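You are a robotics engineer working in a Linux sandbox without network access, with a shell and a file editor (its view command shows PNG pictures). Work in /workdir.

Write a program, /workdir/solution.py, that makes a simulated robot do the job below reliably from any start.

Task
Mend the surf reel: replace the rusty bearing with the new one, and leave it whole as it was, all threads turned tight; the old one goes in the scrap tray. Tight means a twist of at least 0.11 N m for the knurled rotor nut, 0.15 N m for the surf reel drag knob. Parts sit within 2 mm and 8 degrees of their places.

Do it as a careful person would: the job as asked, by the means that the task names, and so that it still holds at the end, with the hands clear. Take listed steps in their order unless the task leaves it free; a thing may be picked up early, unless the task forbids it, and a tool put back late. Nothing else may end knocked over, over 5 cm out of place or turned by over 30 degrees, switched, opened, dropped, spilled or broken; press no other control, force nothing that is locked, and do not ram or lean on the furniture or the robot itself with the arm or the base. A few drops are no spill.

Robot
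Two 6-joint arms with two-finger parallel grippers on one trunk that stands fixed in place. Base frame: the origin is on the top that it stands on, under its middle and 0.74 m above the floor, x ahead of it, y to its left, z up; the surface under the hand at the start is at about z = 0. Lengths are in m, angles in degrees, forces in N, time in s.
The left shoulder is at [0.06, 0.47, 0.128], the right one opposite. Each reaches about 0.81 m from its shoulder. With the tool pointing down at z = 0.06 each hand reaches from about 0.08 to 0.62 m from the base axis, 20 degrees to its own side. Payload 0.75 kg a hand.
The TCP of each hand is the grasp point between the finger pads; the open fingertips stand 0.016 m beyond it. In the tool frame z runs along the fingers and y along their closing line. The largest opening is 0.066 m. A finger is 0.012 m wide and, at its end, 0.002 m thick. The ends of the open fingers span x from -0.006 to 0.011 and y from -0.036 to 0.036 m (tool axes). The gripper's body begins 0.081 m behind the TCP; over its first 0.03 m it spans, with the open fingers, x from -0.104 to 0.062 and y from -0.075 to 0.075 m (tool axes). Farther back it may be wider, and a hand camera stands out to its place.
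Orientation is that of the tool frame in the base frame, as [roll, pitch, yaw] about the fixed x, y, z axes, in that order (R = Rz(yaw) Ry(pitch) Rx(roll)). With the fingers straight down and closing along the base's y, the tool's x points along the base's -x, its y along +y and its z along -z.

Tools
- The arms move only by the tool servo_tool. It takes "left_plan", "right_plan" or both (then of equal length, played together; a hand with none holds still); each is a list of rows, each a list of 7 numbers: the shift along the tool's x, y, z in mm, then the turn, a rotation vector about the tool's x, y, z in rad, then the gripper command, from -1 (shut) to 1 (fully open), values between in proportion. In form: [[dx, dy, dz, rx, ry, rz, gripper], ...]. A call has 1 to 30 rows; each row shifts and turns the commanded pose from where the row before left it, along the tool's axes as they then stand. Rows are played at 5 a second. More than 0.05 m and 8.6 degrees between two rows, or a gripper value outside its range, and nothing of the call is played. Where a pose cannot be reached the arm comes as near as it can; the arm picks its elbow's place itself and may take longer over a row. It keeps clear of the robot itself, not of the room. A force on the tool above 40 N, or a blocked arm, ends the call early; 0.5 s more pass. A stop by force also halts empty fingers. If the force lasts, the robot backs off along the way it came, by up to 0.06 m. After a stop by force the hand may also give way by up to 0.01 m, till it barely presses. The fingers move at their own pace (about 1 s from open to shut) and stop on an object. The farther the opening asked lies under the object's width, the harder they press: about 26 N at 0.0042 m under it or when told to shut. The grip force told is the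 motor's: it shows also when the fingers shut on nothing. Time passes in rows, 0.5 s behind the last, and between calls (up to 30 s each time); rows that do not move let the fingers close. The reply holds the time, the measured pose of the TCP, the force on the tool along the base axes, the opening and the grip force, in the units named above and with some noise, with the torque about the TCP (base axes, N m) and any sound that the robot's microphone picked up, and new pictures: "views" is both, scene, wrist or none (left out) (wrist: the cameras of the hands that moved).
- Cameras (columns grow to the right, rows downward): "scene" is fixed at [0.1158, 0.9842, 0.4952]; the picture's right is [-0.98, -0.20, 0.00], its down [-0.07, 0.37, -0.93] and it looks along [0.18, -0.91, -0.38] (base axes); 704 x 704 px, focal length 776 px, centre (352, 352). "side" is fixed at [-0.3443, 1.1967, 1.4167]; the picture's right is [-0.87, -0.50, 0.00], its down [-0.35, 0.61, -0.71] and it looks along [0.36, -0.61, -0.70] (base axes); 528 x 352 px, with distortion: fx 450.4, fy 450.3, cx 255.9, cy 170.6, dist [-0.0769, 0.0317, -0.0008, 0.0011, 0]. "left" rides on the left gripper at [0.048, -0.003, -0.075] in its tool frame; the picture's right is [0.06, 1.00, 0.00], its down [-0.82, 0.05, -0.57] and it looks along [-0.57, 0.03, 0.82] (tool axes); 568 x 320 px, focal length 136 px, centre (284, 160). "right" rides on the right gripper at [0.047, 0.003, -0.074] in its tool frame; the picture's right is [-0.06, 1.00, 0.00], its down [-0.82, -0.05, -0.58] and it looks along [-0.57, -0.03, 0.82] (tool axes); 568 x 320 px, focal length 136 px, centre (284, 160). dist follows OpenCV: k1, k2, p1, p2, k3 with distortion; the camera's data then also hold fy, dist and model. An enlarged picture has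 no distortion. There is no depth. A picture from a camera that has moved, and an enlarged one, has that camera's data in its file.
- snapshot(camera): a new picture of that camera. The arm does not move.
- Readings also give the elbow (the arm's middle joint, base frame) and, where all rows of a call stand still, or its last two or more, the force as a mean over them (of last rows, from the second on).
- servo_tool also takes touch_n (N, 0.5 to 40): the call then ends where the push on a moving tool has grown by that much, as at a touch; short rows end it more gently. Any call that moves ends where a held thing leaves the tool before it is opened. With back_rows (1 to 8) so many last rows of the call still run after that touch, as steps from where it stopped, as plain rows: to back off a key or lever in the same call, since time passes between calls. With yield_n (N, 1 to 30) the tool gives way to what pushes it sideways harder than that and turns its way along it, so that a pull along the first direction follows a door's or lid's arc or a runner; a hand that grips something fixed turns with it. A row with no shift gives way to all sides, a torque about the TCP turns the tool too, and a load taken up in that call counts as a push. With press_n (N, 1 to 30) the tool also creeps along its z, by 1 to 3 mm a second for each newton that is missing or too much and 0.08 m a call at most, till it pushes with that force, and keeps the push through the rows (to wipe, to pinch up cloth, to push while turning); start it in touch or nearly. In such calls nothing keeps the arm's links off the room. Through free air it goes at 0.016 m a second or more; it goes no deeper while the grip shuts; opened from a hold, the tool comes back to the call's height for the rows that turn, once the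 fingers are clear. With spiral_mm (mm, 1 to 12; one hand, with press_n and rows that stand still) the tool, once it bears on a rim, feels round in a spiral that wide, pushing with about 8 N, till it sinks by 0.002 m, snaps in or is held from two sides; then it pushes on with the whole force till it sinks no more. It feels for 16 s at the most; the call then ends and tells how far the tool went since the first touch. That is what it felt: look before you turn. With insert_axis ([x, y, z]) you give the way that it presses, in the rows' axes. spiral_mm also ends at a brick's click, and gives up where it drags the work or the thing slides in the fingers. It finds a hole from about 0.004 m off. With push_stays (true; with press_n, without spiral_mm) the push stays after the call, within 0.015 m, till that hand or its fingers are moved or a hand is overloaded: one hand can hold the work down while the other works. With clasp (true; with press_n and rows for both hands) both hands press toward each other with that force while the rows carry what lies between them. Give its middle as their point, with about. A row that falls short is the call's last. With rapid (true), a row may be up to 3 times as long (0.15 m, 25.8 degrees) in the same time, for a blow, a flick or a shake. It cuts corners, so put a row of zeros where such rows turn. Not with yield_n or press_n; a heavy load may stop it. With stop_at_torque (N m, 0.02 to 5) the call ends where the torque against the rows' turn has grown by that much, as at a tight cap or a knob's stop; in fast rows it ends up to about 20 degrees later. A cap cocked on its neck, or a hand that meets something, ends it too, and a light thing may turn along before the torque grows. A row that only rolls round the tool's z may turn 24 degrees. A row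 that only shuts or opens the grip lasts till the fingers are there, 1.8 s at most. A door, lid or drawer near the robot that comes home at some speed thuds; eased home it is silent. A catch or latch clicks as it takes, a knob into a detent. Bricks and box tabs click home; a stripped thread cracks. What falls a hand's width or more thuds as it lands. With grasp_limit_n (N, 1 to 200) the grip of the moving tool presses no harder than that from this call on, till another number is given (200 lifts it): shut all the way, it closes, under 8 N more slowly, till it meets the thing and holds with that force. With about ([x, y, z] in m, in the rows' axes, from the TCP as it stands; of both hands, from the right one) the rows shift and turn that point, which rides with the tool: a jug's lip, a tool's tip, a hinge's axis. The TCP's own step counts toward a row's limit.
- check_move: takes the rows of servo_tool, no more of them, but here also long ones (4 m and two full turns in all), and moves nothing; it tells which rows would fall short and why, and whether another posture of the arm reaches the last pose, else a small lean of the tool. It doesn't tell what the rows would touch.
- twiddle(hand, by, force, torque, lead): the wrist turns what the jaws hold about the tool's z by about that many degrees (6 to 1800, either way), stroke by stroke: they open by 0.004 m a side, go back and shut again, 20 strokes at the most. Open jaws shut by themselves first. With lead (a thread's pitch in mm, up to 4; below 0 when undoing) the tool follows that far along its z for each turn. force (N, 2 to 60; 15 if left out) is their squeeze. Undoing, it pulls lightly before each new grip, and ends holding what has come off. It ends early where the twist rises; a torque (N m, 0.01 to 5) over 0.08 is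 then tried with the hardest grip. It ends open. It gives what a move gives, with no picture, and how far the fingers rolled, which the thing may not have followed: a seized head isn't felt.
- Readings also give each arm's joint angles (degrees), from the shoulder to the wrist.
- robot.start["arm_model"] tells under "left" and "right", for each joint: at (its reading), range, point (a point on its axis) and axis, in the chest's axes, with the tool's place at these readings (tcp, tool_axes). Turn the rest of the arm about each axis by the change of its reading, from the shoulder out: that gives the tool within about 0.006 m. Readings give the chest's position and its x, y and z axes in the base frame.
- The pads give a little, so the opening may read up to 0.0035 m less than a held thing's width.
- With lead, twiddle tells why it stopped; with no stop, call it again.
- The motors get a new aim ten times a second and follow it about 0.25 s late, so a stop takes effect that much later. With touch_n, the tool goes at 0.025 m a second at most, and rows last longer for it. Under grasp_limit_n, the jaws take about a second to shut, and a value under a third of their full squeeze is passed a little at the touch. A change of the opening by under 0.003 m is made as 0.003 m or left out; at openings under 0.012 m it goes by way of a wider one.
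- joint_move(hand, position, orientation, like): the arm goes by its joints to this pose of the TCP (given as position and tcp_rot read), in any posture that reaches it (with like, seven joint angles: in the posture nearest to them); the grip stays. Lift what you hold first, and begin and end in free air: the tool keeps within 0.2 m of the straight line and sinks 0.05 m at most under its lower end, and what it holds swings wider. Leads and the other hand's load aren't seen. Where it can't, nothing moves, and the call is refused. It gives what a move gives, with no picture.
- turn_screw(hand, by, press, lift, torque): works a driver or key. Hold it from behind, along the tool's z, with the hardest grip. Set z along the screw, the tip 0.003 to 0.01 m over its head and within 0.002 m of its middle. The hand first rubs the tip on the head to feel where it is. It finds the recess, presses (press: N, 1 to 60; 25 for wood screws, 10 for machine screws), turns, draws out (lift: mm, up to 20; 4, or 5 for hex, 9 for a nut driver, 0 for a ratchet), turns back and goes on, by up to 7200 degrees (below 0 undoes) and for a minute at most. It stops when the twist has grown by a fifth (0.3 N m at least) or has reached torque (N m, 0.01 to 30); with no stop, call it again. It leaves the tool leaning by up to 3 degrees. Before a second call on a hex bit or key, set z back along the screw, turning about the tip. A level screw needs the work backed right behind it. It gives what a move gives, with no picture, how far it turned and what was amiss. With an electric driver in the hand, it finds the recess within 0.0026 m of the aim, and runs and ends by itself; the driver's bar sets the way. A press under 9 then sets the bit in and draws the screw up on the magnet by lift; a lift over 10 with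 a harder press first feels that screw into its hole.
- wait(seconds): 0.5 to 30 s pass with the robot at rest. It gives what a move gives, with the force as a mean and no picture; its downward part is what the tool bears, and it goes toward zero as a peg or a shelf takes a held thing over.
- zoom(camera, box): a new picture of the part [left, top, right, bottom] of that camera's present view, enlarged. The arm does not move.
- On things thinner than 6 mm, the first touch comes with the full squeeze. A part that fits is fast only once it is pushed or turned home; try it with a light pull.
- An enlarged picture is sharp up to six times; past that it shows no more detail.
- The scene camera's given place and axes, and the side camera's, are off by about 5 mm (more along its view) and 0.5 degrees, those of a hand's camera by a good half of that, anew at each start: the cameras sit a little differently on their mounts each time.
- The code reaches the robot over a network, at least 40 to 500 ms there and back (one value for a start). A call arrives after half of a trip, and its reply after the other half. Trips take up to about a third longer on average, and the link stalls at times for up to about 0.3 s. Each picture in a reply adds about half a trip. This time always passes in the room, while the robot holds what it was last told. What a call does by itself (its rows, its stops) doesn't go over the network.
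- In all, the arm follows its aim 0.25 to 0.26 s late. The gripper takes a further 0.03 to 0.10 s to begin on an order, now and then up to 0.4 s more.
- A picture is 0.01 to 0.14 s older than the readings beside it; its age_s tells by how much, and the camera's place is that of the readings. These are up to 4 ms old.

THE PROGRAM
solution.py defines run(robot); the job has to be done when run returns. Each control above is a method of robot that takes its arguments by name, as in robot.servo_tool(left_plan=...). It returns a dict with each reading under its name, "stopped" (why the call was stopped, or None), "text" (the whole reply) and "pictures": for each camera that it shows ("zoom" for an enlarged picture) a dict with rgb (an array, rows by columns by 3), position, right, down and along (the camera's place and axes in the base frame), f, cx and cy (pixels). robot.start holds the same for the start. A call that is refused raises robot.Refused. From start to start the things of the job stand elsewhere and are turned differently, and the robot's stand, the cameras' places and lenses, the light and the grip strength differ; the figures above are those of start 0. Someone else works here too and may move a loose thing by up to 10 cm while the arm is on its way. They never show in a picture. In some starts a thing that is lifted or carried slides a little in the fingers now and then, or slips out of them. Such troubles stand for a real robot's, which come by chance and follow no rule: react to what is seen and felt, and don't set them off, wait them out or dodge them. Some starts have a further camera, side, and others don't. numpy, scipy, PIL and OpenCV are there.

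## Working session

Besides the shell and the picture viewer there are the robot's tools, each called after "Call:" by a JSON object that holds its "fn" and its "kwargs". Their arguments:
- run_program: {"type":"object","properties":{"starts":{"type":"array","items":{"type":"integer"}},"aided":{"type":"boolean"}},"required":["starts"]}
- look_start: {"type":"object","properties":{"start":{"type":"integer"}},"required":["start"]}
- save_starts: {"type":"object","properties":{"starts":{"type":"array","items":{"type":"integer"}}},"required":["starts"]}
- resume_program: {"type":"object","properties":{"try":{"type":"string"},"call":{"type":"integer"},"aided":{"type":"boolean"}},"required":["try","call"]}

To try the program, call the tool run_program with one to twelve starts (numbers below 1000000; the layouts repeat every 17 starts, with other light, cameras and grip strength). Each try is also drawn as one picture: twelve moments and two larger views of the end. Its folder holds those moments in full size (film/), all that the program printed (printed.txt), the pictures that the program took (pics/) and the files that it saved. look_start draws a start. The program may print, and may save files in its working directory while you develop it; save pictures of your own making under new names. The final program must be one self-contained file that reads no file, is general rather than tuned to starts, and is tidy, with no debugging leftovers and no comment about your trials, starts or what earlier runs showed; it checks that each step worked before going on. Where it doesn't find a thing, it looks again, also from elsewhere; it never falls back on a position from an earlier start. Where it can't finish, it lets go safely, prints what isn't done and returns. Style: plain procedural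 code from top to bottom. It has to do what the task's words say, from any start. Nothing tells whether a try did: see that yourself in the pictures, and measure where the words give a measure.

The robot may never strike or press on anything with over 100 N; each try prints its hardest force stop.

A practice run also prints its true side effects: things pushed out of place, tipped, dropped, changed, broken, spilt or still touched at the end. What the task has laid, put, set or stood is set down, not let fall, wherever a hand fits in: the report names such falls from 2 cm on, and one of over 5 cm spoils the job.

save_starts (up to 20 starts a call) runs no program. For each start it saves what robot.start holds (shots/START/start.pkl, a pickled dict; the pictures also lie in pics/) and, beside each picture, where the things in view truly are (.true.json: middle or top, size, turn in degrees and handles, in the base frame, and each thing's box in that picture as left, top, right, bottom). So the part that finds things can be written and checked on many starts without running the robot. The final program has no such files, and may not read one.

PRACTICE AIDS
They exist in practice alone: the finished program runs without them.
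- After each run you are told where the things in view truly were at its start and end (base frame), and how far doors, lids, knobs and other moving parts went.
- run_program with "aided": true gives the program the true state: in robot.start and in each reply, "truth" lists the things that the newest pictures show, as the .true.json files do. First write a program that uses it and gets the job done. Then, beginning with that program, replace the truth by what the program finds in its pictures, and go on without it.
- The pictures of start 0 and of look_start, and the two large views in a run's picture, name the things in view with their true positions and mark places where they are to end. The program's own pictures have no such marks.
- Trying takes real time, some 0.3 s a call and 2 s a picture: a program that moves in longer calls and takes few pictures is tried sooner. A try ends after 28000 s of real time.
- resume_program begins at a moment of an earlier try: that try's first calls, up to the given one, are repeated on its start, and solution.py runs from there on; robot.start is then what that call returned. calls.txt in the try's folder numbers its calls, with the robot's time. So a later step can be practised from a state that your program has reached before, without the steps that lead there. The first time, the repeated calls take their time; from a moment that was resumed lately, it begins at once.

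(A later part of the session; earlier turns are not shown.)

```bash
cd /workdir && cat src/e_topple.py src/f_plan.py
```

```text
# ---------------------------------------------------------------- toppled parts

PATCH = 128    # pixels


def toppled_pose(part, waist, tilt, way):
    """The part with its waist at that point and its top tilted toward the heading way."""
    return frame(waist, yawed(way) @ turned([0, np.radians(tilt), 0])) @ frame(-part.waist * UP, yawed(part.rests.get(tilt, 0)))


def waist_height(part, tilt):
    return -min(carry(toppled_pose(part, np.zeros(3), tilt, 0), points)[:, 2].min() for points, _ in part.shape)


def top_of(part):
    """How high the part stands or lies."""
    tilt = part.lie.tilt if part.lie else 0
    return np.ptp(carry(toppled_pose(part, np.zeros(3), tilt, 0), np.vstack([points for points, _ in part.shape]))[:, 2])


def paint(canvas, view, points, value):
    """Fill the outline of the points' hull, as far as it lies before the camera."""
    depths = carry(inverse(view.pose), points)[:, 2] - 0.01
    before, behind = points[depths > 0], points[depths <= 0]
    if len(before):
        shares = depths[depths > 0, None] / (depths[depths > 0, None] - depths[depths <= 0])
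        cuts = (before[:, None] + shares[..., None] * (behind - before[:, None])).reshape(-1, 3)
        corners = np.clip(project(view, np.r_[before, cuts]), -99999, 99999) * 16
        cv2.fillConvexPoly(canvas, cv2.convexHull(corners.astype(np.int32)), value, shift=4)


def painted(view, part, pose):
    """The part as the view would show it: each pixel has the number of its tint, 0 beside the part."""
    canvas = np.zeros(view.rgb.shape[:2], np.uint8)
    pieces = [(carry(pose, points), list(TINTS).index(tint)) for points, tint in part.shape]
    for points, number in sorted(pieces, key=lambda piece: -np.linalg.norm(piece[0].mean(0) - view.pose[:3, 3])):
        paint(canvas, view, points, number)
    return canvas


def patch_of(view, middle, half):
    scale = PATCH / 2 / (view.f * half / carry(inverse(view.pose), middle)[2])
    corner = project(view, middle) - PATCH / 2 / scale
    pixels = corner + np.stack(np.meshgrid(np.arange(PATCH), np.arange(PATCH)), -1) / scale
    return SimpleNamespace(rgb=colours(view, pixels), pose=view.pose, f=view.f * scale, centre=(view.centre - corner) * scale)


def climb(score, values, steps, scales):
    """The best score near the values, and where it is."""
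    best = score(values)
    for scale in scales:
        for _ in range(8):
            better, trial = max(((score(values + step), values + step) for step in scale * np.r_[steps, -steps]), key=lambda t: t[0])
            if better <= best:
                break
            best, values = better, trial
    return best, values


def fit_toppled(view, part, place, lie=None):
    """Where near the place the part lies toppled and how, by its colours; or None. Unknown pixels are NaN in the view."""
    size = min(part.radius, 0.04)
    view = patch_of(view, place + waist_height(part, min(part.rests)) * UP, 2.2 * size + (20 if lie else 8) * MM)
    known, wood = np.isfinite(view.rgb[..., 0]), tinted(view.rgb, 'wood')
    worth = np.array([np.where(wood, -0.6, 0.3 * known + 0.7 * tinted(view.rgb, tint)) for tint in TINTS])
    worth[0] = 0

    def picture(values):
        return painted(view, part, toppled_pose(part, values[:3] + waist_height(part, values[3]) * UP, *values[3:]))

    def score(values):
        likely = 1 - 0.03 * ((values[2] - place[2]) / (4 * MM)) ** 2 + 0.015 * (values[3] == 180)
        likely -= 0.02 * (wrapped(values[4] - lie.way) / 30) ** 2 if lie else 0
        return np.take_along_axis(worth, picture(values)[None], 0).sum() * likely

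    if lie:
        starts = [np.r_[near, lie.tilt, lie.way] for near in grid_round(place, 24 * MM, 8 * MM)]
    else:
        starts = [np.r_[place, tilt, way] for tilt in part.rests for way in range(0, 360, 45 if tilt < 180 else 360)]
    steps = np.diag([size / 4, size / 4, 0, 0, 15])[[0, 1, 4]]
    sight = (view.pose[:3, 3] - place) / np.linalg.norm(view.pose[:3, 3] - place)
    rough = sorted((climb(score, start, steps, (1, 0.5)) for start in starts), key=lambda fit: -fit[0])[:6]
    _, values = max((climb(score, values, np.r_[steps, [[*4 * MM * sight, 0, 0]]], (0.5, 0.25, 0.12)) for _, values in rough),
                    key=lambda fit: fit[0])
    inside = (picture(values) > 0).astype(np.uint8)
    rim = cv2.dilate(inside, np.ones((13, 13))) > cv2.dilate(inside, np.ones((5, 5)))
    shown = np.take_along_axis(worth, picture(values)[None], 0)[0][inside > 0]
    log('toppled', part.name, 'tint %.2f wood %.2f clear %.2f' % ((shown > 0.9).mean(), (shown < 0).mean(), wood[rim].sum() / max(known[rim].sum(), 0.4 * rim.sum())), (values[:3] / MM).round(1), values[3:].round())  # DEV
    draw_toppled(view, picture(values), 'lie')  # DEV
    if (shown > 0.9).mean() < 0.35 or (shown < 0).mean() > 0.35 or known[inside > 0].mean() < (0.5 if lie else 0.75):
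        return None
    if wood[rim].sum() < 0.6 * max(known[rim].sum(), 0.4 * rim.sum()):
        return None
    return values[:3], SimpleNamespace(tilt=int(values[3]), way=values[4] * (values[3] < 180))


# ---------------------------------------------------------------- room to move

LOW, TRAVEL, HIGH = 0.095, 0.245, 0.34    # TCP heights: at work on the table, and for going across
TALL, SLANT = 0.27, [0.5, 0, 0]           # big unknown things are taken to be as high as the leaflet and to lean back as it does
SIDE = 0.56                               # the robot's own half width
CELL = 0.01
MAP = np.stack(np.meshgrid(np.arange(-0.1, 0.8, CELL), np.arange(-0.8, 0.8, CELL), [0.0], indexing='ij'), -1)[:, :, 0]
TRAY_HALF, TRAY_FLOOR = (55 * MM, 42.5 * MM), 4 * MM
PAD_MIDDLE = 3.4 * MM
LEANS, SWINGS = (-15, 15, -30, 30, -42), (48, 42, 36, 25, 12, 0, -15, -30)
PUSH_WIDTH, PUSH_GAP = 10 * MM, 9 * MM
STAND_BARS = np.array([    # from x, y to x, y, radius, top and underside: body, shaft, stem, post, axle, crank and its grip
    [0, 0, 0, 0, 25, 90, 0], [0, 0, 0, 0, 6, 168, 0], [15, 0, 108, 0, 12, 112, 0], [122, 0, 122, 0, 20, 140, 0],
    [0, 30, 0, -42, 9, 73, 54], [0, -42, -46, -55, 7, 93, 56], [-47, -58, -49, -90, 14, 106, 74]]) * MM
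BACK_OFF = frame([0, 0, -0.06])    # the tool comes to the table and leaves it along its own axis


def block(pose, half=(0, 0), radius=0.0, top=0.0, underside=0.0):
    """An obstacle: a box with rounded corners."""
    return SimpleNamespace(pose=pose, into=inverse(pose), half=half, radius=radius, top=top, underside=underside or -1)


def distance_to(obstacle, points):
    """The level distance from the obstacle's side, 0 or less over it."""
    return np.linalg.norm(np.maximum(np.abs(carry(obstacle.into, points)[..., :2]) - obstacle.half, 0), axis=-1) - obstacle.radius


def corners_of(obstacle, margin):
    ring = circle(12)
    ring = carry(obstacle.pose, np.sign(ring.round(6)) * [*obstacle.half, 0] + (obstacle.radius + margin) * ring) * [1, 1, 0]
    return np.r_[ring + max(obstacle.underside, 0) * UP, ring + obstacle.top * UP]


def plate_block(job):
    return block(job.stand @ frame([*PLATE.mean(0), 0]), np.ptp(PLATE, axis=0) / 2, 0, PLATE_TOP + 2 * MM)


def part_blocks(job, but):
    return [block(frame(part.place), (0, 0), part.radius, part.place[2] + (2 * part.radius if part.lie else part.height),
                  part.place[2] if part.state == 'reel' else 0)
            for part in vars(job.parts).values() if part is not but and part.state in ('reel', 'table')]


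def obstacles(job, but=None):
    blocks = [plate_block(job), block(frame(), radius=0.055, top=0.075), block(frame(), radius=0.025, top=1)]
    blocks += [block(frame(hand.pivots[1] * [1, 1, 0]), radius=0.105, top=0.06) for hand in (job.left, job.right)]
    for x0, y0, x1, y1, *sizes in STAND_BARS:
        bar = frame([(x0 + x1) / 2, (y0 + y1) / 2, 0], yawed(heading([x1 - x0, y1 - y0])))
        blocks.append(block(job.stand @ bar, (np.hypot(x1 - x0, y1 - y0) / 2, 0), *sizes))
    if job.tray is not None:
        length, width = TRAY_HALF
        blocks += [block(job.tray @ frame([side * length, 0, 0]), (0, width), 2 * MM, 24 * MM) for side in (-1, 1)]
        blocks += [block(job.tray @ frame([0, side * width, 0]), (length, 0), 2 * MM, 24 * MM) for side in (-1, 1)]
    blocks += [block(frame([0.35, side + 0.1 * np.sign(side), 0]), (0.5, 0.1), top=1) for side in job.sides]
    return blocks + part_blocks(job, but)


def in_tray(job, points):
    return distance_to(block(job.tray, TRAY_HALF), points) <= 0 if job.tray is not None else np.zeros(points.shape[:-1], bool)


def on_map(layer, points):
    cells = np.clip(np.round((points[..., :2] - MAP[0, 0, :2]) / CELL).astype(int), 0, np.array(layer.shape) - 1)
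    return layer[cells[..., 0], cells[..., 1]]


def distances(cells):
    return cv2.distanceTransform((~cells).astype(np.uint8), cv2.DIST_L2, 5) * CELL - CELL / 2


def bare_cells(view):
    """The cells of the map where the picture shows the table, above the fingers."""
    pixels = project(view, MAP)
    return tinted(colours(view, pixels), 'wood') & (pixels[..., 1] < project(view, carry(view.tool, [8 * MM, 0, TIP]))[1] - 4)


def draw_map(job):
    """Big patches that are neither table nor something known count as tall, and the table's ends as walls."""
    job.sides = [min(MAP[job.bare, 1].min(initial=0) + 0.02, -SIDE), max(MAP[job.bare, 1].max(initial=0) - 0.02, SIDE)]
    known = np.min([distance_to(obstacle, MAP) for obstacle in obstacles(job)], 0) < 0.025
    unknown = ~job.bare & ~known & ~in_tray(job, MAP) & (MAP[..., 0] > 0.08)
    tall = cv2.morphologyEx(unknown.astype(np.uint8), cv2.MORPH_OPEN, np.ones((5, 5))) > 0
    job.to_tall, job.to_clutter = distances(tall), distances(~job.bare)
    cv2.imwrite('map.png', cv2.resize(np.dstack([known, job.bare, tall]).astype(np.uint8)[::-1, ::-1] * 200, None, fx=5, fy=5, interpolation=0))  # DEV


def lattice(*ranges):
    ticks = [np.linspace(low, high, int((high - low) / 14) + 2) for low, high in ranges]
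    return np.stack(np.meshgrid(*ticks), -1).reshape(-1, 3) * MM


BODY = np.vstack([lattice((-35, 35), (-76, 76), (-108, -78)), lattice((-106, -25), (-26, 26), (-138, -82)),
                  lattice((35, 64), (-12, 12), (-92, -64)), lattice((-35, 35), (-35, 35), (-230, -120))])


def finger_points(width):
    corners = [([x0, side * (width / MM / 2 + y0), 16], [x1, side * (width / MM / 2 + y1), -40])
               for side in (-1, 1) for x0, x1 in ((-1.5, -22), (3.4, 3), (8.3, 28)) for y0, y1 in ((0, 0), (2, 28))]
    return np.vstack([np.linspace(tip, root, 7) * MM for tip, root in corners])


def gripper_points(width):
    """Points all over the hand, in the tool's frame: rail, housing, camera, wrist and fingers."""
    return np.r_[BODY, finger_points(width)]


def clearance(job, points, but, rising=False):
    """How far sets of points keep from everything known, where they are or on their way straight up."""
    heights = points[..., 2]
    least = np.maximum(on_map(job.to_tall, points - heights[..., None] * SLANT), heights - TALL)
    on_plate = but.state == 'table' and distance_to(plate_block(job), but.place) < -but.radius / 2
    for obstacle in obstacles(job, but)[int(on_plate):]:
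        beyond = heights - obstacle.top if rising else np.maximum(heights - obstacle.top, obstacle.underside - heights)
        least = np.minimum(least, np.maximum(distance_to(obstacle, points), beyond))
    return least.min(-1)


def hover(part, pose):
    """Where the tool waits before it goes down to the pose."""
    return shifted(pose @ frame([0, 0, -15 * MM]), (part.height - part.hold + (20 if part.lie else 10) * MM) * UP)


def room_for(job, hand, part, pose, pushing=False):
    """The clearance of hand and forearm at the pose and on the way to it; -1 if the arm can't take it."""
    joints = posture_for(hand, pose) if stretch(hand, pose) < REACH - 4 * MM and at_ease(hand, pose) else None
    if joints is None or (np.abs(joints - hand.limits.mean(1)) > np.ptp(hand.limits, axis=1) / 2 - np.radians(6)).any():
        return -1
    pivots = forward(hand, joints)[2]
    forearm = (np.linspace(pivots[2], pivots[4], 20)[:, None] + 0.025 * circle(6) - 0.03 * UP).reshape(-1, 3)
    points = gripper_points(PUSH_WIDTH if pushing else part.opening)
    stops = pose, pose @ BACK_OFF if pushing else hover(part, pose)
    entries = [within_reach(hand, stop @ BACK_OFF) for stop in stops]
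    return min(clearance(job, np.vstack([forearm] + [carry(stop, points) for stop in stops]), part),
               clearance(job, np.vstack([carry(entry, points) for entry in entries]), part, rising=True))


def best_pose(job, hand, part, choices, least):
    """Of the choices (pose, yaw, lean, ...), the one with room enough that is nearest to the way the hand works."""
    choices = [choice for choice in choices if at_ease(hand, choice[0])]
    if not choices:
        return None
    points = gripper_points(part.opening)
    rooms = clearance(job, np.array([carry(choice[0], points) for choice in choices]), part)
    costs = np.array([abs(lean) * MM + abs(wrapped(yaw - working_yaw(job, hand))) / 30 * MM for _, yaw, lean, *_ in choices])
    for index in np.argsort(costs - np.minimum(rooms, 20 * MM)):
        if rooms[index] >= least and room_for(job, hand, part, choices[index][0]) >= least:
            return choices[index]
    return None


def working_yaw(job, hand):
    """The tool's yaw at the reel: across the stand, looking away from the hand's own side."""
    return heading(job.stand[:3, 0]) + (90 if hand.name == 'right' else -90)


def leaning(yaw, lean):
    return downward(yaw) @ turned([0, np.radians(lean), 0])


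def waist_grip(part, place, tilt, rotation):
    """The tool across the diameter of a part that has this tilt."""
    return frame(place + waist_height(part, tilt) * UP, rotation) @ frame([-PAD_MIDDLE, 0, 6 * MM - TIP])


def off_the_table(pose):
    return carry(pose, BODY)[:, 2].min() > 8 * MM


def righting(part, lean, sense):
    """How far a toppled part can be turned toward upright by leaning the hand against the sense, and the tool's pose then."""
    for turn in range(min(part.lie.tilt, 92), -1, -3):
        pose = waist_grip(part, np.zeros(3), part.lie.tilt - turn, leaning(0, lean - sense * turn))
        if off_the_table(pose) and abs(lean - sense * turn) <= 62:
            break
    return turn, pose


def toppled_grip(part, place, lean, sense, spin):
    """The hand leans in the plane of the part's axis, facing its top or its foot by the sense, and is then spun about that axis."""
    axis = toppled_pose(part, place, part.lie.tilt, part.lie.way)[:3, 2]
    return waist_grip(part, place, part.lie.tilt, turned(np.radians(spin) * axis) @ leaning(part.lie.way + 90 * (1 - sense), lean))


def plan_righting(job, hand, part, least, enough):
    """A grip on the toppled part that lets the hand turn it as far as possible, and enough."""
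    swings = [(righting(part, sense * swing, sense)[0], sense * swing, sense) for swing in SWINGS for sense in (1, -1)]
    for turn, lean, sense in sorted(swings, key=lambda swing: (-swing[0], abs(swing[1]))):
        choices = []
        for spin in range(0, 360, 10):
            pose = toppled_grip(part, np.zeros(3), lean, sense, spin)
            tips = carry(pose, [[PAD_MIDDLE, side * part.opening / 2, TIP] for side in (-1, 1)])
            if pose[2, 2] < -0.55 and off_the_table(pose) and np.ptp(tips[:, 2]) <= max(2 * tips[:, 2].mean() - 2 * MM, 0.1 * MM):
                choices.append((shifted(pose, part.place), heading(pose[:3, 1]) - 90, np.degrees(np.arcsin(pose[2, 1])), spin))
        plan = turn >= min(enough, part.lie.tilt) and best_pose(job, hand, part, choices, least)
        if plan:
            return SimpleNamespace(hand=hand, pose=lambda: toppled_grip(part, part.place, lean, sense, plan[3]), leaning=True,
                                   release=righting(part, lean, sense)[1], push=None)
    return None


def grip_pose(part, place, yaw, lean=0):
    tips = place + (part.hold + 4.9 * MM * abs(np.sin(np.radians(lean)))) * UP
    return frame(tips, leaning(yaw, lean)) @ frame([-(PAD_MIDDLE if lean else part.ahead), 0, -TIP])


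def fitting_yaw(part, yaw):
    return yaw if part.yaw is None else yaw + wrapped(part.yaw - yaw, 180)


def plan_grip(job, hand, part, place, leans, least=6 * MM):
    """A grip on the upright part; its pose follows the part's place and yaw."""
    yaws = range(0, 360, 15) if part.yaw is None or place is not part.place else (part.yaw, part.yaw + 180)
    plan = best_pose(job, hand, part, [(grip_pose(part, place, yaw, lean), yaw, lean) for yaw in yaws for lean in leans], least)
    return plan and SimpleNamespace(hand=hand, pose=lambda: grip_pose(part, part.place, fitting_yaw(part, plan[1]), plan[2]),
                                    leaning=bool(plan[2]), release=None, push=None)


def plan_push(job, hands, part, way, length, height, rim, least):
    """A push along the heading way with the fingertips at the height, on a rim that far from the part's place."""
    direction, points, top = yawed(way)[:, 0], gripper_points(PUSH_WIDTH), top_of(part)
    push, poses = (length + PUSH_GAP) * direction, []
    for lean in np.radians([0, 15, 30, 42]):
        for turn, axis in itertools.product((0, 180, 90, -90, 45, -45, 135, -135), circle(12 if lean else 1)):
            pose = frame(height * UP, turned(lean * axis) @ downward(way + turn)) @ frame([-PAD_MIDDLE, 0, -TIP])
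            placed = carry(pose, points)
            if off_the_table(pose):
                poses.append(shifted(pose, -(rim + PUSH_GAP + (placed[placed[:, 2] < top + 8 * MM] @ direction).max()) * direction))
    for share, some in ((0, points[::7]), (1, points[::7]), (0.25, points), (0.5, points), (0.75, points), (1, points)):
        if poses:
            rooms = clearance(job, np.array([carry(pose, some) for pose in poses]) + part.place + share * push, part)
            poses = list(itertools.compress(poses, rooms >= least))
    for pose, hand in itertools.product(poses, hands):
        if at_ease(hand, shifted(pose, part.place + push)) and room_for(job, hand, part, shifted(pose, part.place), True) >= least:
            return SimpleNamespace(hand=hand, pose=lambda: shifted(pose, part.place), push=push)
    return None


def free_run(job, part, shift):
    """Whether the part can slide by the shift without coming up against anything."""
    path = np.linspace(part.place, part.place + shift, 10)
    gaps = [distance_to(obstacle, path) for obstacle in obstacles(job, part) if obstacle.underside < top_of(part) + part.place[2]]
    return all(gap.min() >= min(gap[0] - 2 * MM, part.radius - 1 * MM, 45 * MM) for gap in gaps + [on_map(job.to_tall, path)])


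def plan_tipping(job, hands, part, least):
    """The rotor lies on its arms with the bail up; a push on the bail tips it on its foot."""
    way = part.lie.way + 180
    return free_run(job, part, 0.05 * yawed(way)[:, 0]) and plan_push(
        job, hands, part, way, 0.09, top_of(part) - 12 * MM, BAIL_HEIGHT - part.waist + 2 * MM, least)


def plan_sweep(job, hands, part):
    """A push that takes the part to where the hands have more room."""
    shifts = np.r_[0.09 * circle(16), 0.045 * circle(16), np.zeros((1, 3))]
    ends = part.place + shifts
    room = np.min([distance_to(obstacle, ends) for obstacle in obstacles(job, part) if obstacle.top > 0.02] + [on_map(job.to_tall, ends)], 0)
    reach = np.min([np.abs(np.linalg.norm((ends - hand.pivots[1])[:, :2], axis=1) - 0.38) for hand in hands], 0)
    costs = 2 * np.maximum(reach - 0.14, 0) + 2 * np.maximum(0.12 - ends[:, 0], 0) - np.minimum(room, 0.14)
    for index in np.argsort(costs):
        plan = costs[index] < costs[-1] - 10 * MM and free_run(job, part, shifts[index]) and plan_push(
            job, hands, part, heading(shifts[index]), np.linalg.norm(shifts[index]), min(0.4 * top_of(part), 12 * MM), part.radius, 3 * MM)
        if plan:
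            return plan
    return None


def plan_release(job, hand, part, place, leans=(0,), least=12 * MM):
    return best_pose(job, hand, part, [(frame(place, leaning(yaw, lean)) @ inverse(hand.hold), yaw, lean)
                                       for yaw in range(0, 360, 15) for lean in leans], least)


def bare_spots(job, part, limits, margin=20 * MM):
    """Places with room for the part within the limits (hand, reach), the handiest first."""
    spots = MAP.reshape(-1, 3)
    space = np.minimum(job.to_clutter.ravel() + 5 * MM, np.min([distance_to(obstacle, spots) for obstacle in obstacles(job, part)], 0))
    for other in part_blocks(job, part):
        space = np.minimum(space, distance_to(other, spots) - 15 * MM * (other.top < 0.08))
    fit, costs = (space > part.radius + margin) & (spots[:, 0] > 0.105), np.linalg.norm(spots - job.axis, axis=1)
    posts = np.min([distance_to(obstacle, spots) for obstacle in obstacles(job, part) if obstacle.top > 0.07], 0)
    elbow_room = 0.19 if part.lie else 0.13 if part.yaw is not None else 0
    costs += 4 * np.maximum(elbow_room - np.minimum(posts, job.to_tall.ravel()), 0)
    for hand, limit in limits:
        reach = np.linalg.norm((spots - hand.pivots[1])[:, :2], axis=1)
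        fit &= (reach > 0.22) & (reach < limit)
        costs += 2 * np.maximum(reach - 0.45, 0) + np.maximum(0.14 - spots[:, 0], 0)
    kept_clear = [other.place for other in vars(job.parts).values() if other.state == 'table' and other.stray and other is not part]
    if limits[0][0] is limits[1][0] and job.handover is not None:
        kept_clear.append(job.handover)
    for place in kept_clear:
        costs += 5 * np.maximum(0.13 + part.radius - np.linalg.norm(spots - place, axis=1), 0)
    return spots[fit][np.argsort(costs[fit])][:500]


def handover_spot(job):
    """A place where either hand can take a bearing upright once the reel is stripped, or None."""
    hands, part = (job.left, job.right), job.parts.new
    job = SimpleNamespace(**{**vars(job), 'parts': SimpleNamespace(new=part)})
    return next((spot for spot in bare_spots(job, part, [(hand, 0.585) for hand in hands])
                 if all(plan_grip(job, hand, part, spot, (0,), 14 * MM) for hand in hands)), None)


def free_spot(job, hand, part, taker):
    """A place where the hand can set the part down and the taker can take it, and the hand's pose there; or None."""
    ways = [(0.585, (0,), 20 * MM), (0.68, LEANS[:4], 20 * MM), (0.585, (0,), 8 * MM)]
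    for limit, leans, margin in ways if part is job.parts.old else ways[::2]:
        for spot in bare_spots(job, part, [(hand, 0.72 if part.leaning else 0.585), (taker, 0.5 if part.lie else limit)], margin):
            plan = plan_release(job, hand, part, spot, least=min(margin, 12 * MM))
            if plan and (part.lie or plan_grip(job, taker, part, spot, leans, min(margin, 12 * MM))):
                return spot, plan[0]
    return None


def withdraw(hand, height):
    """Take the tool up to the height, a low one first along its own axis."""
    start = tool_pose(hand)
    if start[2, 3] < LOW:
        start = start @ BACK_OFF
        move(hand, start, 0.015, 0)
    if start[2, 3] < height - 0.01:
        move(hand, shifted(start, (height - start[2, 3]) * UP), 0.025, 0)


def travel(job, hand, goal):
    """Go up, across and down to the goal."""
    start = tool_pose(hand)
    way = gap(start, within_reach(hand, goal))
    if np.linalg.norm(way[:2]) > 8 * MM or np.linalg.norm(way[3:]) > np.radians(10):
        height = HIGH if on_map(job.to_tall, np.linspace(start[:3, 3], goal[:3, 3], 30)).min() < 0.13 else TRAVEL
        entry = goal @ BACK_OFF if goal[2, 3] < LOW else goal
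        withdraw(hand, height)
        if entry[2, 3] < height - 0.01:
            move(hand, shifted(entry, (height - entry[2, 3]) * UP))
        if goal[2, 3] < LOW:
            move(hand, entry, 0.025)
    move(hand, goal, 0.02)
```

```bash
cd /workdir && cat src/g_look.py src/e_parts.py
```

```text
# ---------------------------------------------------------------- finding things

LOOKOUT = 0.205    # the TCP's height for a look at the shaft


def new_job(robot):
    right, left = new_hand(robot, 'right'), new_hand(robot, 'left')
    job = SimpleNamespace(right=right, left=left, active=left, worker=right, parts=reel_parts(), stand=None, tray=None,
                          axis=None, axis_marks=[], bail=None, handover=None, sides=[-SIDE, SIDE],
                          bare=np.zeros(MAP.shape[:2], bool), to_tall=np.zeros(MAP.shape[:2]), to_clutter=None, search_turn=0)
    job.parts.new.state = 'lost'
    return job


def park(job, hand):
    travel(job, hand, frame([0.3, np.sign(hand.pivots[1, 1]) * (SIDE - 0.12), HIGH], downward(0)))


def viewpoint(hand, middle, height):
    """The place nearest to above the middle where the hand is at ease."""
    shoulder, side = hand.pivots[1] * [1, 1, 0], np.sign(hand.pivots[1, 1])
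    out = np.array([max(middle[0], 0.16), side * np.clip(side * middle[1], -0.15, SIDE - 0.13), 0]) - shoulder
    return shoulder + out * np.clip(np.linalg.norm(out), 0.22, 0.49) / np.linalg.norm(out) + height * UP


def search(job, hand, near, sight, name):
    """Look for something where it is expected, then round that place, back at it from the sides, and farther round."""
    near = near * [1, 1, 0]
    looks = ([(middle, middle) for middle in (near, *near + 0.17 * circle(6))] + [(side, near) for side in near + 0.26 * circle(8)]
             + [(middle, middle) for middle in near + 0.32 * circle(10)])
    for above, middle in looks:
        eye = viewpoint(hand, above, TRAVEL)
        if middle[0] < -0.05 or np.linalg.norm((eye - middle)[:2]) > 0.3:
            continue
        eye[2] = HIGH if on_map(job.to_tall, eye) < 0.13 else TRAVEL
        ahead = heading(eye - hand.pivots[1]) + job.search_turn
        for yaw in (ahead, ahead + 120, ahead - 120) if above is middle else [heading(middle - eye)]:
            try:
                travel(job, hand, frame(eye, downward(yaw)))
            except Setback:
                if hand.load and not holding(hand):
                    raise
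                continue
            found = sight(look(hand, middle + 0.14 * circle(8) if job.stand is not None else None), middle)
            if found is not None:
                return found
    raise GiveUp('the %s is not to be found' % name)


def prepare(job, hand):
    """Open the hand and find how its camera sits."""
    set_width(hand, FULL_WIDTH)
    fits = []
    for across in (0.37, 0.3, 0.44):
        travel(job, hand, frame([0.3, np.sign(hand.pivots[1, 1]) * across, HIGH], downward(0)))
        fits.append(fit_mount(hand))
        share, hand.mount = max(fits, key=lambda fit: fit[0])
        if share > 0.93:
            break
    if share < 0.7:
        raise GiveUp('the %s camera does not show the fingers' % hand.name)


def sight_stand(job, hand, rough, yaws):
    """A view of the stand from above, and the camera's pose in the stand's frame."""
    tops = [reel_top_outline()] if job.parts.knob.state == 'reel' else []
    for turn in (180, 90, -90, 0):
        goal = frame(viewpoint(hand, carry(rough, [0.05, 0, 0]), 0.26), downward(heading(rough[:3, 0]) + turn))
        travel(job, hand, goal)
        settle(hand, goal, 4 * MM, 6 * MM, 2)
        view, camera = first_sight(hand, rough, yaws, tops)
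        if camera is not None:
            return view, camera
    raise Setback('the %s hand cannot make out the stand' % hand.name)


def employ(job, hand):
    """Make this the hand that moves, with the other one out of the way."""
    if job.active is not hand:
        park(job, job.active)
        job.active = hand
        set_width(hand, FULL_WIDTH)
    if job.stand is not None and not hand.located:
        prepare(job, hand)
        view, camera = sight_stand(job, hand, job.stand, [heading(job.stand[:3, 0])])
        adopt(hand, view, job.stand @ camera, 1.5 * MM)


def to_lookout(job, turn=0):
    hand = job.worker
    employ(job, hand)
    goal = frame(job.axis + LOOKOUT * UP, downward(working_yaw(job, hand) + turn))
    travel(job, hand, goal)
    settle(hand, goal, 1.2 * MM, 2 * MM, 1)


def find_reel(job):
    """Find the stand, choose the hand that works at it and correct that hand's pose there."""
    job.stand, job.left.located = None, False
    employ(job, job.right)
    prepare(job, job.right)
    rough = frame(search(job, job.right, np.array([0.26, -0.08, 0]), reel_in, 'reel'))
    seen = [(job.right, *sight_stand(job, job.right, rough, range(0, 360, 4)))]
    stand = place_stand(*seen[0])
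    if stretch(job.right, frame(stand[:3, 3] + 0.225 * UP, downward(0))) > REACH:
        employ(job, job.left)
        prepare(job, job.left)
        seen.append((job.left, *sight_stand(job, job.left, stand, [heading(stand[:3, 0])])))
        stand = place_stand(*seen[1])
    for hand, view, camera in seen:
        adopt(hand, view, stand @ camera, 1.5 * MM)
    job.stand, job.axis, job.worker = stand, stand[:3, 3], seen[-1][0]
    for part in vars(job.parts).values():
        part.place = job.axis + part.seat * UP
    for _ in range(2):
        to_lookout(job)
        locate(job.worker, stand)
    log('stand', stand[:3, 3], heading(stand[:3, 0]), job.worker.name, np.degrees(job.worker.offsets).round(2))  # DEV


def without_known(job, view, part):
    """The view with plate and tray in the table's colour, and NaN on the fingers and anything known but the part."""
    known, plate, tray = np.zeros((3, *view.rgb.shape[:2]), np.uint8)
    for obstacle in obstacles(job, part)[1:]:
        paint(known, view, corners_of(obstacle, 2 * MM), 1)
    for finger in np.split(finger_points(job.active.width), 2):
        paint(known, view, carry(view.tool, finger[:, None] + 1.5 * MM * circle(4)).reshape(-1, 3), 1)
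    paint(plate, view, corners_of(plate_block(job), 5 * MM), 1)
    if job.tray is not None:
        paint(tray, view, corners_of(block(job.tray, TRAY_HALF, 0, TRAY_FLOOR), 0), 1)
    for screw in carry(job.stand, SCREWS):
        paint(known, view, screw + 7 * MM * circle(8), 1)
    rgb, wood = view.rgb.copy(), tinted(view.rgb, 'wood')
    if wood.any():
        table = np.median(rgb[wood], 0)
        shade = rgb[..., 1] / table[1]
        rgb[wood & (shade > 1.5)] = 128    # glints have the table's hue
        rgb[(plate > 0) & tinted(view.rgb, 'grey') & (shade > 0.53) & (shade < 0.95)] = table
        rgb[(tray > 0) & tinted(view.rgb, 'red') & (part.tint != 'red')] = table
    rgb[known > 0] = np.nan
    return SimpleNamespace(**{**vars(view), 'rgb': rgb})


def floor_at(job, places):
    return np.where(distance_to(plate_block(job), places) <= 0, PLATE_TOP, TRAY_FLOOR * in_tray(job, places))


def loose_part_in(job, part, view, middle, radius):
    """Where on the table, the plate or the tray the picture shows the part, and how it lies if toppled; or None."""
    places = grid_round(middle * [1, 1, 0], radius, 2 * MM)
    places[:, 2] = floor_at(job, places)
    free = np.linalg.norm((places - job.axis)[:, :2], axis=1) > 0.025
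    for other in part_blocks(job, part):
        free &= (distance_to(other, places) > -0.5 * other.radius) | (other.top > 0.08)
    seen = measure(view, part, places[free], depth=2 * MM, least=0.6)
    if seen:
        return seen.place, None
    for speck in specks(without_known(job, view, part), part, places[free]):
        close = look(job.active, around(part, speck, 25 * MM))
        seen = measure(close, part, grid_round(speck, 14 * MM, 1.5 * MM), depth=2 * MM, least=0.6)
        if seen:
            return seen.place, None
        found = part.handled and fit_toppled(without_known(job, close, part), part, speck)
        if found:
            return found
    return None


def survey(job):
    """Look all round from above the reel, for bare table, the tray and the new bearing."""
    hand, new = job.worker, job.parts.new
    ahead = heading(job.axis - hand.pivots[1])
    for turn in range(150, -151, -50):
        move(hand, frame(job.axis + TRAVEL * UP, downward(ahead + turn)))
        view = look(hand)
        job.bare |= bare_cells(view)
        if job.tray is None:
            job.tray = tray_in(view, job.axis)
        if new.state == 'lost':
            found = loose_part_in(job, new, view, job.axis, 0.3)
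            if found:
                new.state, (new.place, new.lie) = 'table', found
    draw_map(job)
    if job.tray is None:
        job.tray = search(job, hand, job.axis, tray_in, 'scrap tray')
    if new.state == 'lost':
        find_on_table(job, new)
    draw_map(job)
    job.handover = handover_spot(job)
    log('handover', job.handover)  # DEV


def find_on_table(job, part):
    if job.active.load is None and job.active.located:
        employ(job, min((job.active, job.right, job.left), key=lambda hand: max(
            np.linalg.norm((part.place - hand.pivots[1])[:2]), 0.62)))
    set_width(job.active, FULL_WIDTH)
    part.place, part.lie = search(job, job.active, part.place,
                                  lambda view, middle: loose_part_in(job, part, view, middle, 0.15), part.name)
    part.state, part.wound, part.stray, part.yaw = 'table', 0, True, None
    job.search_turn = wrapped(job.search_turn + 30, 90)
    if on_map(job.to_tall, part.place) < 0.15:
        for turn in (-120, 0, 120):
            move(job.active, frame(tool_pose(job.active)[:3, 3], downward(heading(part.place - job.active.pivots[1]) + turn)))
            job.bare |= bare_cells(look(job.active))
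        draw_map(job)
    log('FOUND', part.name, part.place, part.lie)  # DEV


def inspect(job, hand, part, places):
    """Measure the part among the places, and which way it faces where that matters; False if it isn't there."""
    if part.lie and part.lie.tilt:
        view = without_known(job, look(hand, around(part, part.place, 35 * MM)), part)
        found = fit_toppled(view, part, part.place, part.lie)
        part.place, part.lie = found or (part.place, part.lie)
        return bool(found)
    view = look(hand, np.vstack([around(part, corner, 4 * MM) for corner in (places.min(0), places.max(0))]))
    seen = measure(view, part, places)
    if seen is None:
        return False
    part.place = seen.place
    if part is job.parts.knob:
        part.yaw = wing_heading(view, part.place)
    if part is job.parts.rotor:
        bail = bail_heading(look(hand, part.place + BAIL_HEIGHT * UP + 0.06 * circle(8)), part.place)
        part.yaw = part.yaw if bail is None else bail - 90
        return part.yaw is not None
    return True


def look_at_shaft(job, part):
    """Whether the part is on the shaft, at whatever height."""
    places = grid_round(job.axis, 2 * MM, 1 * MM, np.arange(part.seat - 3 * MM, part.gate + 3 * MM, 2 * MM))
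    for turn in (0, 30):
        to_lookout(job, turn)
        if inspect(job, job.worker, part, places):
            return True
    return False


def whereabouts(job, part):
    """Find a part again that is not where it was."""
    near = part.place
    if near[2] > 0.05 and np.linalg.norm((near - job.axis)[:2]) < 0.03:
        employ(job, job.worker)
        set_width(job.worker, part.opening)
        if look_at_shaft(job, part):
            part.state = 'reel'
            return
    find_on_table(job, part)


# ---------------------------------------------------------------- the parts

SHAFT_TOP = 166.3 * MM
BAIL_HEIGHT = 58 * MM    # over the rotor's foot


def drum(radius, low, high, tint):
    return np.vstack([radius * circle(16) + height * UP for height in (low, high)]) * MM, tint


def rod(start, end, radius, tint):
    return np.vstack([np.add(point, radius * np.r_[np.eye(3), -np.eye(3)]) for point in (start, end)]) * MM, tint


def rotor_shape():
    """The arms stand along y, the bail arches toward -x."""
    arch = circle(16)[4:13] * [53, 47, 0] + [0, 0, 58]
    arms = [rod([0, side * y0, z0], [0, side * y1, z1], 5, 'blue')
            for side in (-1, 1) for y0, z0, y1, z1 in ((22, 6, 38, 18), (38, 18, 39, 54))]
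    return ([drum(23, 0, 41, 'blue'), drum(22, 41.4, 41.4, 'grey')] + arms
            + [rod(start, end, 1.8, 'brass') for start, end in zip(arch, arch[1:])])


def new_part(name, tint, face, rings, shape, rests=((90, 0),), plain=0.0, tight=0.0, thread=0, **sizes):
    """Sizes are in mm, heights from the part's foot.

    face: radius and height of a circle that has the tint. rings: round edges as radius, height, height of the
    foot of the wall under them, 1 or -1 as the channel is brighter outside or inside, and the channel.
    seat: the foot's height on the reel; gate: the same where the bore meets what it fits on; thread: the degrees
    that it takes to screw it on. hold: the fingertips' height on the part; ahead: its axis before the TCP;
    width: what the opening reads when it is held.
    """
    sizes = {key: value * MM for key, value in {'pitch': 0, **sizes}.items()}
    return SimpleNamespace(
        name=name, shape=shape, rests=dict(rests), plain=plain, lie=None, tint=tint, face=np.array(face) * MM, tight=tight, thread=thread, wound=thread, state='reel', place=None,
        yaw=None, facing=None, leaning=False, first_height=None, misfit=False, stray=True, handled=False, laid=False,
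        rings=[(*(np.array(ring[:3]) * MM), *ring[3:]) for ring in rings], **sizes)


def reel_parts():
    brass, ruby = 0.5 * RED - BLUE, 0.35 * RED + BLUE - 1.35 * GREEN
    bearing = dict(seat=81, gate=137.4, height=9, radius=12, width=22.6, opening=34, hold=1.5, ahead=1.2, waist=4.5, girth=22.6)
    return SimpleNamespace(
        knob=new_part('drag knob', 'grey', (12, 7.7), [(16.03, 7.7, 7.7, -1, GREY)],
                      [drum(19, 0.5, 6.5, 'grey'), drum([3.3, 15, 0], 6.5, 18, 'grey')], {109: 90, 147: 0, 180: 0}, tight=0.15, pitch=1, thread=1500,
                      seat=160, gate=166.3, height=18, radius=20, hold=12.5, width=6, opening=47, ahead=0.7, waist=3.9, girth=37.5),
        spool=new_part('spool', 'grey', (14, 41.8), [(19.9, 41.8, 41.8, 1, GREY), (28.93, 46, 46, -1, BLUE)],
                       [drum(29.5, 0, 3, 'grey'), drum(29.5, 3, 20, 'blue'), drum(29.5, 20, 26, 'grey'), drum(26.5, 26, 43, 'brass'),
                        drum(29, 43, 47, 'grey')], {92: 0, 180: 0}, plain=0.55,
                       seat=117.5, gate=142.8, height=48, radius=30, hold=37.5, width=56, opening=66, ahead=2, waist=22, girth=57.5),
        washer=new_part('shim washer', 'red', (6.6, 3.9), [(9.5, 3.9, 0, -1, ruby), (3.57, 3.9, 0, 1, ruby)], [drum(9.5, 0, 3.9, 'red')],
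                        seat=137, gate=166.3, height=4, radius=10, hold=0, width=17.7, opening=30, ahead=3.2, waist=2, girth=17.7),
        nut=new_part('rotor nut', 'brass', (8.8, 10), [(12.68, 9.2, 0.8, -1, brass)], [drum(12.7, 0, 10, 'brass')],
                     tight=0.11, pitch=1.25, thread=2170,
                     seat=124, gate=137.4, height=10, radius=13, hold=3.5, width=23.7, opening=33, ahead=0.7, waist=5, girth=23.7),
        rotor=new_part('rotor', 'grey', (15, 41.4), [(22.7, 41.4, 41.4, -1, RED)], rotor_shape(), {93: 0},
                       seat=82, gate=127.2, height=64, radius=56, hold=27, width=46.8, opening=53, ahead=2.5, waist=27, girth=46),
        old=new_part('rusty bearing', 'grey', (8.9, 8.7), [(10.4, 8.7, 8.7, 1, RED - BLUE), (7.4, 8.7, 8.7, -1, RED - BLUE)],
                     [drum(12, 0, 9, 'rust')], **bearing),
        new=new_part('new bearing', 'blue', (9, 8.7), [(10.47, 8.7, 8.7, 1, RED - BLUE), (7.47, 8.7, 8.7, -1, RED - BLUE)],
                     [drum(12, 0, 9, 'grey')], **bearing))


def ring_heights(ring, outward, eye):
    """A ring's edge shows at the foot of its wall where the wall faces the eye."""
    radius, top, foot, sign, _ = ring
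    return np.where(sign * (eye @ outward.T - radius) < 0, foot, top)


def likeness(view, part, places):
    """How much the picture looks like the part standing at each of the places, from 0 to 1."""
    outward = circle(16)
    face = places[:, None] + part.face[0] * outward + part.face[1] * UP
    scores = tinted(colours(view, project(view, face)), part.tint).mean(1)
    likely = scores > 0.3
    steps = []
    for ring in part.rings:
        radius, _, _, sign, channel = ring
        rim = places[likely, None] + ring_heights(ring, outward, view.pose[:3, 3] - places[likely])[..., None] * UP
        outer, inner = (colours(view, project(view, rim + (radius + side * 1.3 * MM) * outward)) @ channel for side in (1, -1))
        steps.append(np.tanh(np.nan_to_num(sign * (outer - inner)) / 25).mean(1))
    scores[likely] *= np.mean(steps, 0) if likely.any() else 0
    return scores * likely


def fit_part(view, part, place, depth, pivot=None):
    """The part's foot, its tilt about the pivot axis and the share of its rings that is seen there."""
    outline = []
    for ring in part.rings:
        count = min(48, int(5 * ring[0] / MM))
        outline.append(ring_edge(np.zeros(3), ring[0], count, *ring[3:]))
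        outline[-1][:, 2] = ring_heights(ring, circle(count), view.pose[:3, 3] - place)
    outline = np.vstack(outline)
    top = part.face[1] * UP
    pivot = np.zeros(3) if pivot is None else pivot

    def pose(step):
        return frame(place + top + step[:3], turned(step[3] * pivot)) @ frame(-top)

    scale = view.f * MM / carry(inverse(view.pose), place + top)[2]    # pixels in a mm
    fits = [fit_outline(view, outline, lambda s: inverse(pose(s)) @ view.pose, [3 * MM, 3 * MM, depth, 0.05],
                        np.maximum(scale * np.array(reaches), 3), slack=max(1, 0.25 * scale))
            for reaches in ((1.8, 1.2, 0.7, 0.5), (3.5, 2.5, 1.8, 1.2, 0.7, 0.5))]
    step, good, _ = fits[int(fits[1][1].mean() > fits[0][1].mean() + 0.05)]
    draw(view, outline, inverse(pose(step)) @ view.pose, good, part.name.split()[-1])  # DEV
    return pose(step)[:3, 3], np.degrees(step[3]), good.mean()


def grid_round(middle, radius, step, heights=(0.0,)):
    ticks = np.arange(-round(radius / step), round(radius / step) + 1) * step
    places = np.stack(np.meshgrid(ticks, ticks, heights), -1).reshape(-1, 3)
    return middle + places[np.linalg.norm(places[:, :2], axis=1) <= radius + 1e-6]


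def around(part, place, margin=0.0):
    """Points that a picture of the part has to show."""
    return place + part.face[1] * UP + (part.radius + margin) * circle(8)


def measure(view, part, places, depth=3 * MM, pivot=None, least=0.45):
    """Where among the places the part stands, and its tilt; None if it isn't there."""
    scores = likeness(view, part, places)
    if scores.max() < max(0.45 * least, part.plain):
        log('no', part.name, getattr(view, 'n', 0), scores.max().round(2))  # DEV
        return None
    place, tilt, share = fit_part(view, part, places[scores.argmax()], depth, pivot)
    log('measure', part.name, getattr(view, 'n', 0), 'like %.2f share %.2f' % (scores.max(), share), (place / MM).round(1), round(tilt, 1))  # DEV
    return SimpleNamespace(place=place, tilt=tilt) if share >= least else None


def specks(view, part, places):
    """The few places where something of the part's size lies on bare table. Unknown pixels are NaN in the view."""
    size = min(part.radius, 0.03)
    inner, outer = (colours(view, project(view, places[:, None] + ring)) for ring in (
        np.r_[0.15 * size * circle(3), 0.5 * size * circle(8)] + 0.7 * size * UP, (part.radius + part.height + 6 * MM) * circle(12)))
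    inner, outer = ((np.isfinite(rgb[..., 0]) & ~tinted(rgb, 'wood')).mean(1) for rgb in (inner, outer))
    scores, found = inner * (1 - outer) ** 2, []
    while len(found) < 4 and scores.max() > 0.22:
        near = np.linalg.norm(places - places[scores.argmax()], axis=1)
        found.append(places[(near < 1.5 * size) & (scores > 0.85 * scores.max())].mean(0))
        scores[near < 0.02 + size] = 0
    return found


def wing_heading(view, place):
    """The direction of the knob's wing, the darkest line across it."""
    angles = np.arange(0, 180, 1.0)
    lines = np.array([[along, across, 17] for along in np.linspace(-14, 14, 15) for across in (-1, 0, 1)]) * MM
    points = place + np.array([lines @ yawed(angle).T for angle in angles])
    shade = np.nanmean(np.log(colours(view, project(view, points)) @ GREY + 8), 1)
    return heading(np.maximum(shade.min() + 0.35 * np.ptp(shade) - shade, 0) @ circle(180)) / 2


def bail_heading(view, place):
    """The direction from the rotor's axis to the middle of its gold bail, or None."""
    outward = circle(180)
    points = place + BAIL_HEIGHT * UP + np.arange(38, 60, 0.5)[None, :, None] * MM * outward[:, None]
    yellow = np.nan_to_num(np.log(colours(view, project(view, points)) + 8) @ (GREEN - BLUE))
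    gold = (yellow.max(1) > 0.52) & (yellow.max(1) - np.median(yellow, 1) > 0.15)
    under = np.array([np.roll(gold, 38 - middle)[:77].sum() for middle in range(180)])
    log('bail', under.max(), gold.sum(), round(heading((under == under.max()) @ outward), 1))  # DEV
    return heading((under == under.max()) @ outward) if under.max() > 45 else None


def reel_in(view, middle):
    """The foot of the reel's shaft, from the bright lip of its spool, or None."""
    places = grid_round(np.r_[middle[:2], 164 * MM], 0.15, 2.5 * MM)
    lip, inside, outside = (colours(view, project(view, places[:, None] + radius * MM * circle(16))) @ BLUE
                            for radius in (26.3, 19, 34))
    scores = np.tanh(np.nan_to_num(lip - np.maximum(inside, outside)) / 40).mean(1)
    log('reel', view.n, np.sort(scores)[[-1, -30]].round(2), places[scores.argmax()])  # DEV
    return places[scores.argmax()] * [1, 1, 0] if scores.max() > 0.55 else None


def tray_in(view, middle):
    """The pose of the scrap tray, x along its length, or None."""
    rgb, points = plan_view(view, np.r_[middle[:2], 0.02], 0.32, 2 * MM)
    red = cv2.morphologyEx(tinted(rgb, 'red').astype(np.uint8), cv2.MORPH_CLOSE, np.ones((3, 3)))
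    for contour in cv2.findContours(red, cv2.RETR_EXTERNAL, cv2.CHAIN_APPROX_SIMPLE)[0]:
        corners = points[0, 0, :2] + cv2.boxPoints(cv2.minAreaRect(contour))[:, ::-1] * 2 * MM
        short, long = sorted(np.diff(corners[:3], axis=0), key=np.linalg.norm)
        if 0.075 < np.linalg.norm(short) < 0.105 and 0.1 < np.linalg.norm(long) < 0.135:
            log('tray', view.n, corners.mean(0), np.linalg.norm([short, long], axis=1), round(heading(long)))  # DEV
            return frame([*corners.mean(0), 0], yawed(heading(long)))
    return None
```

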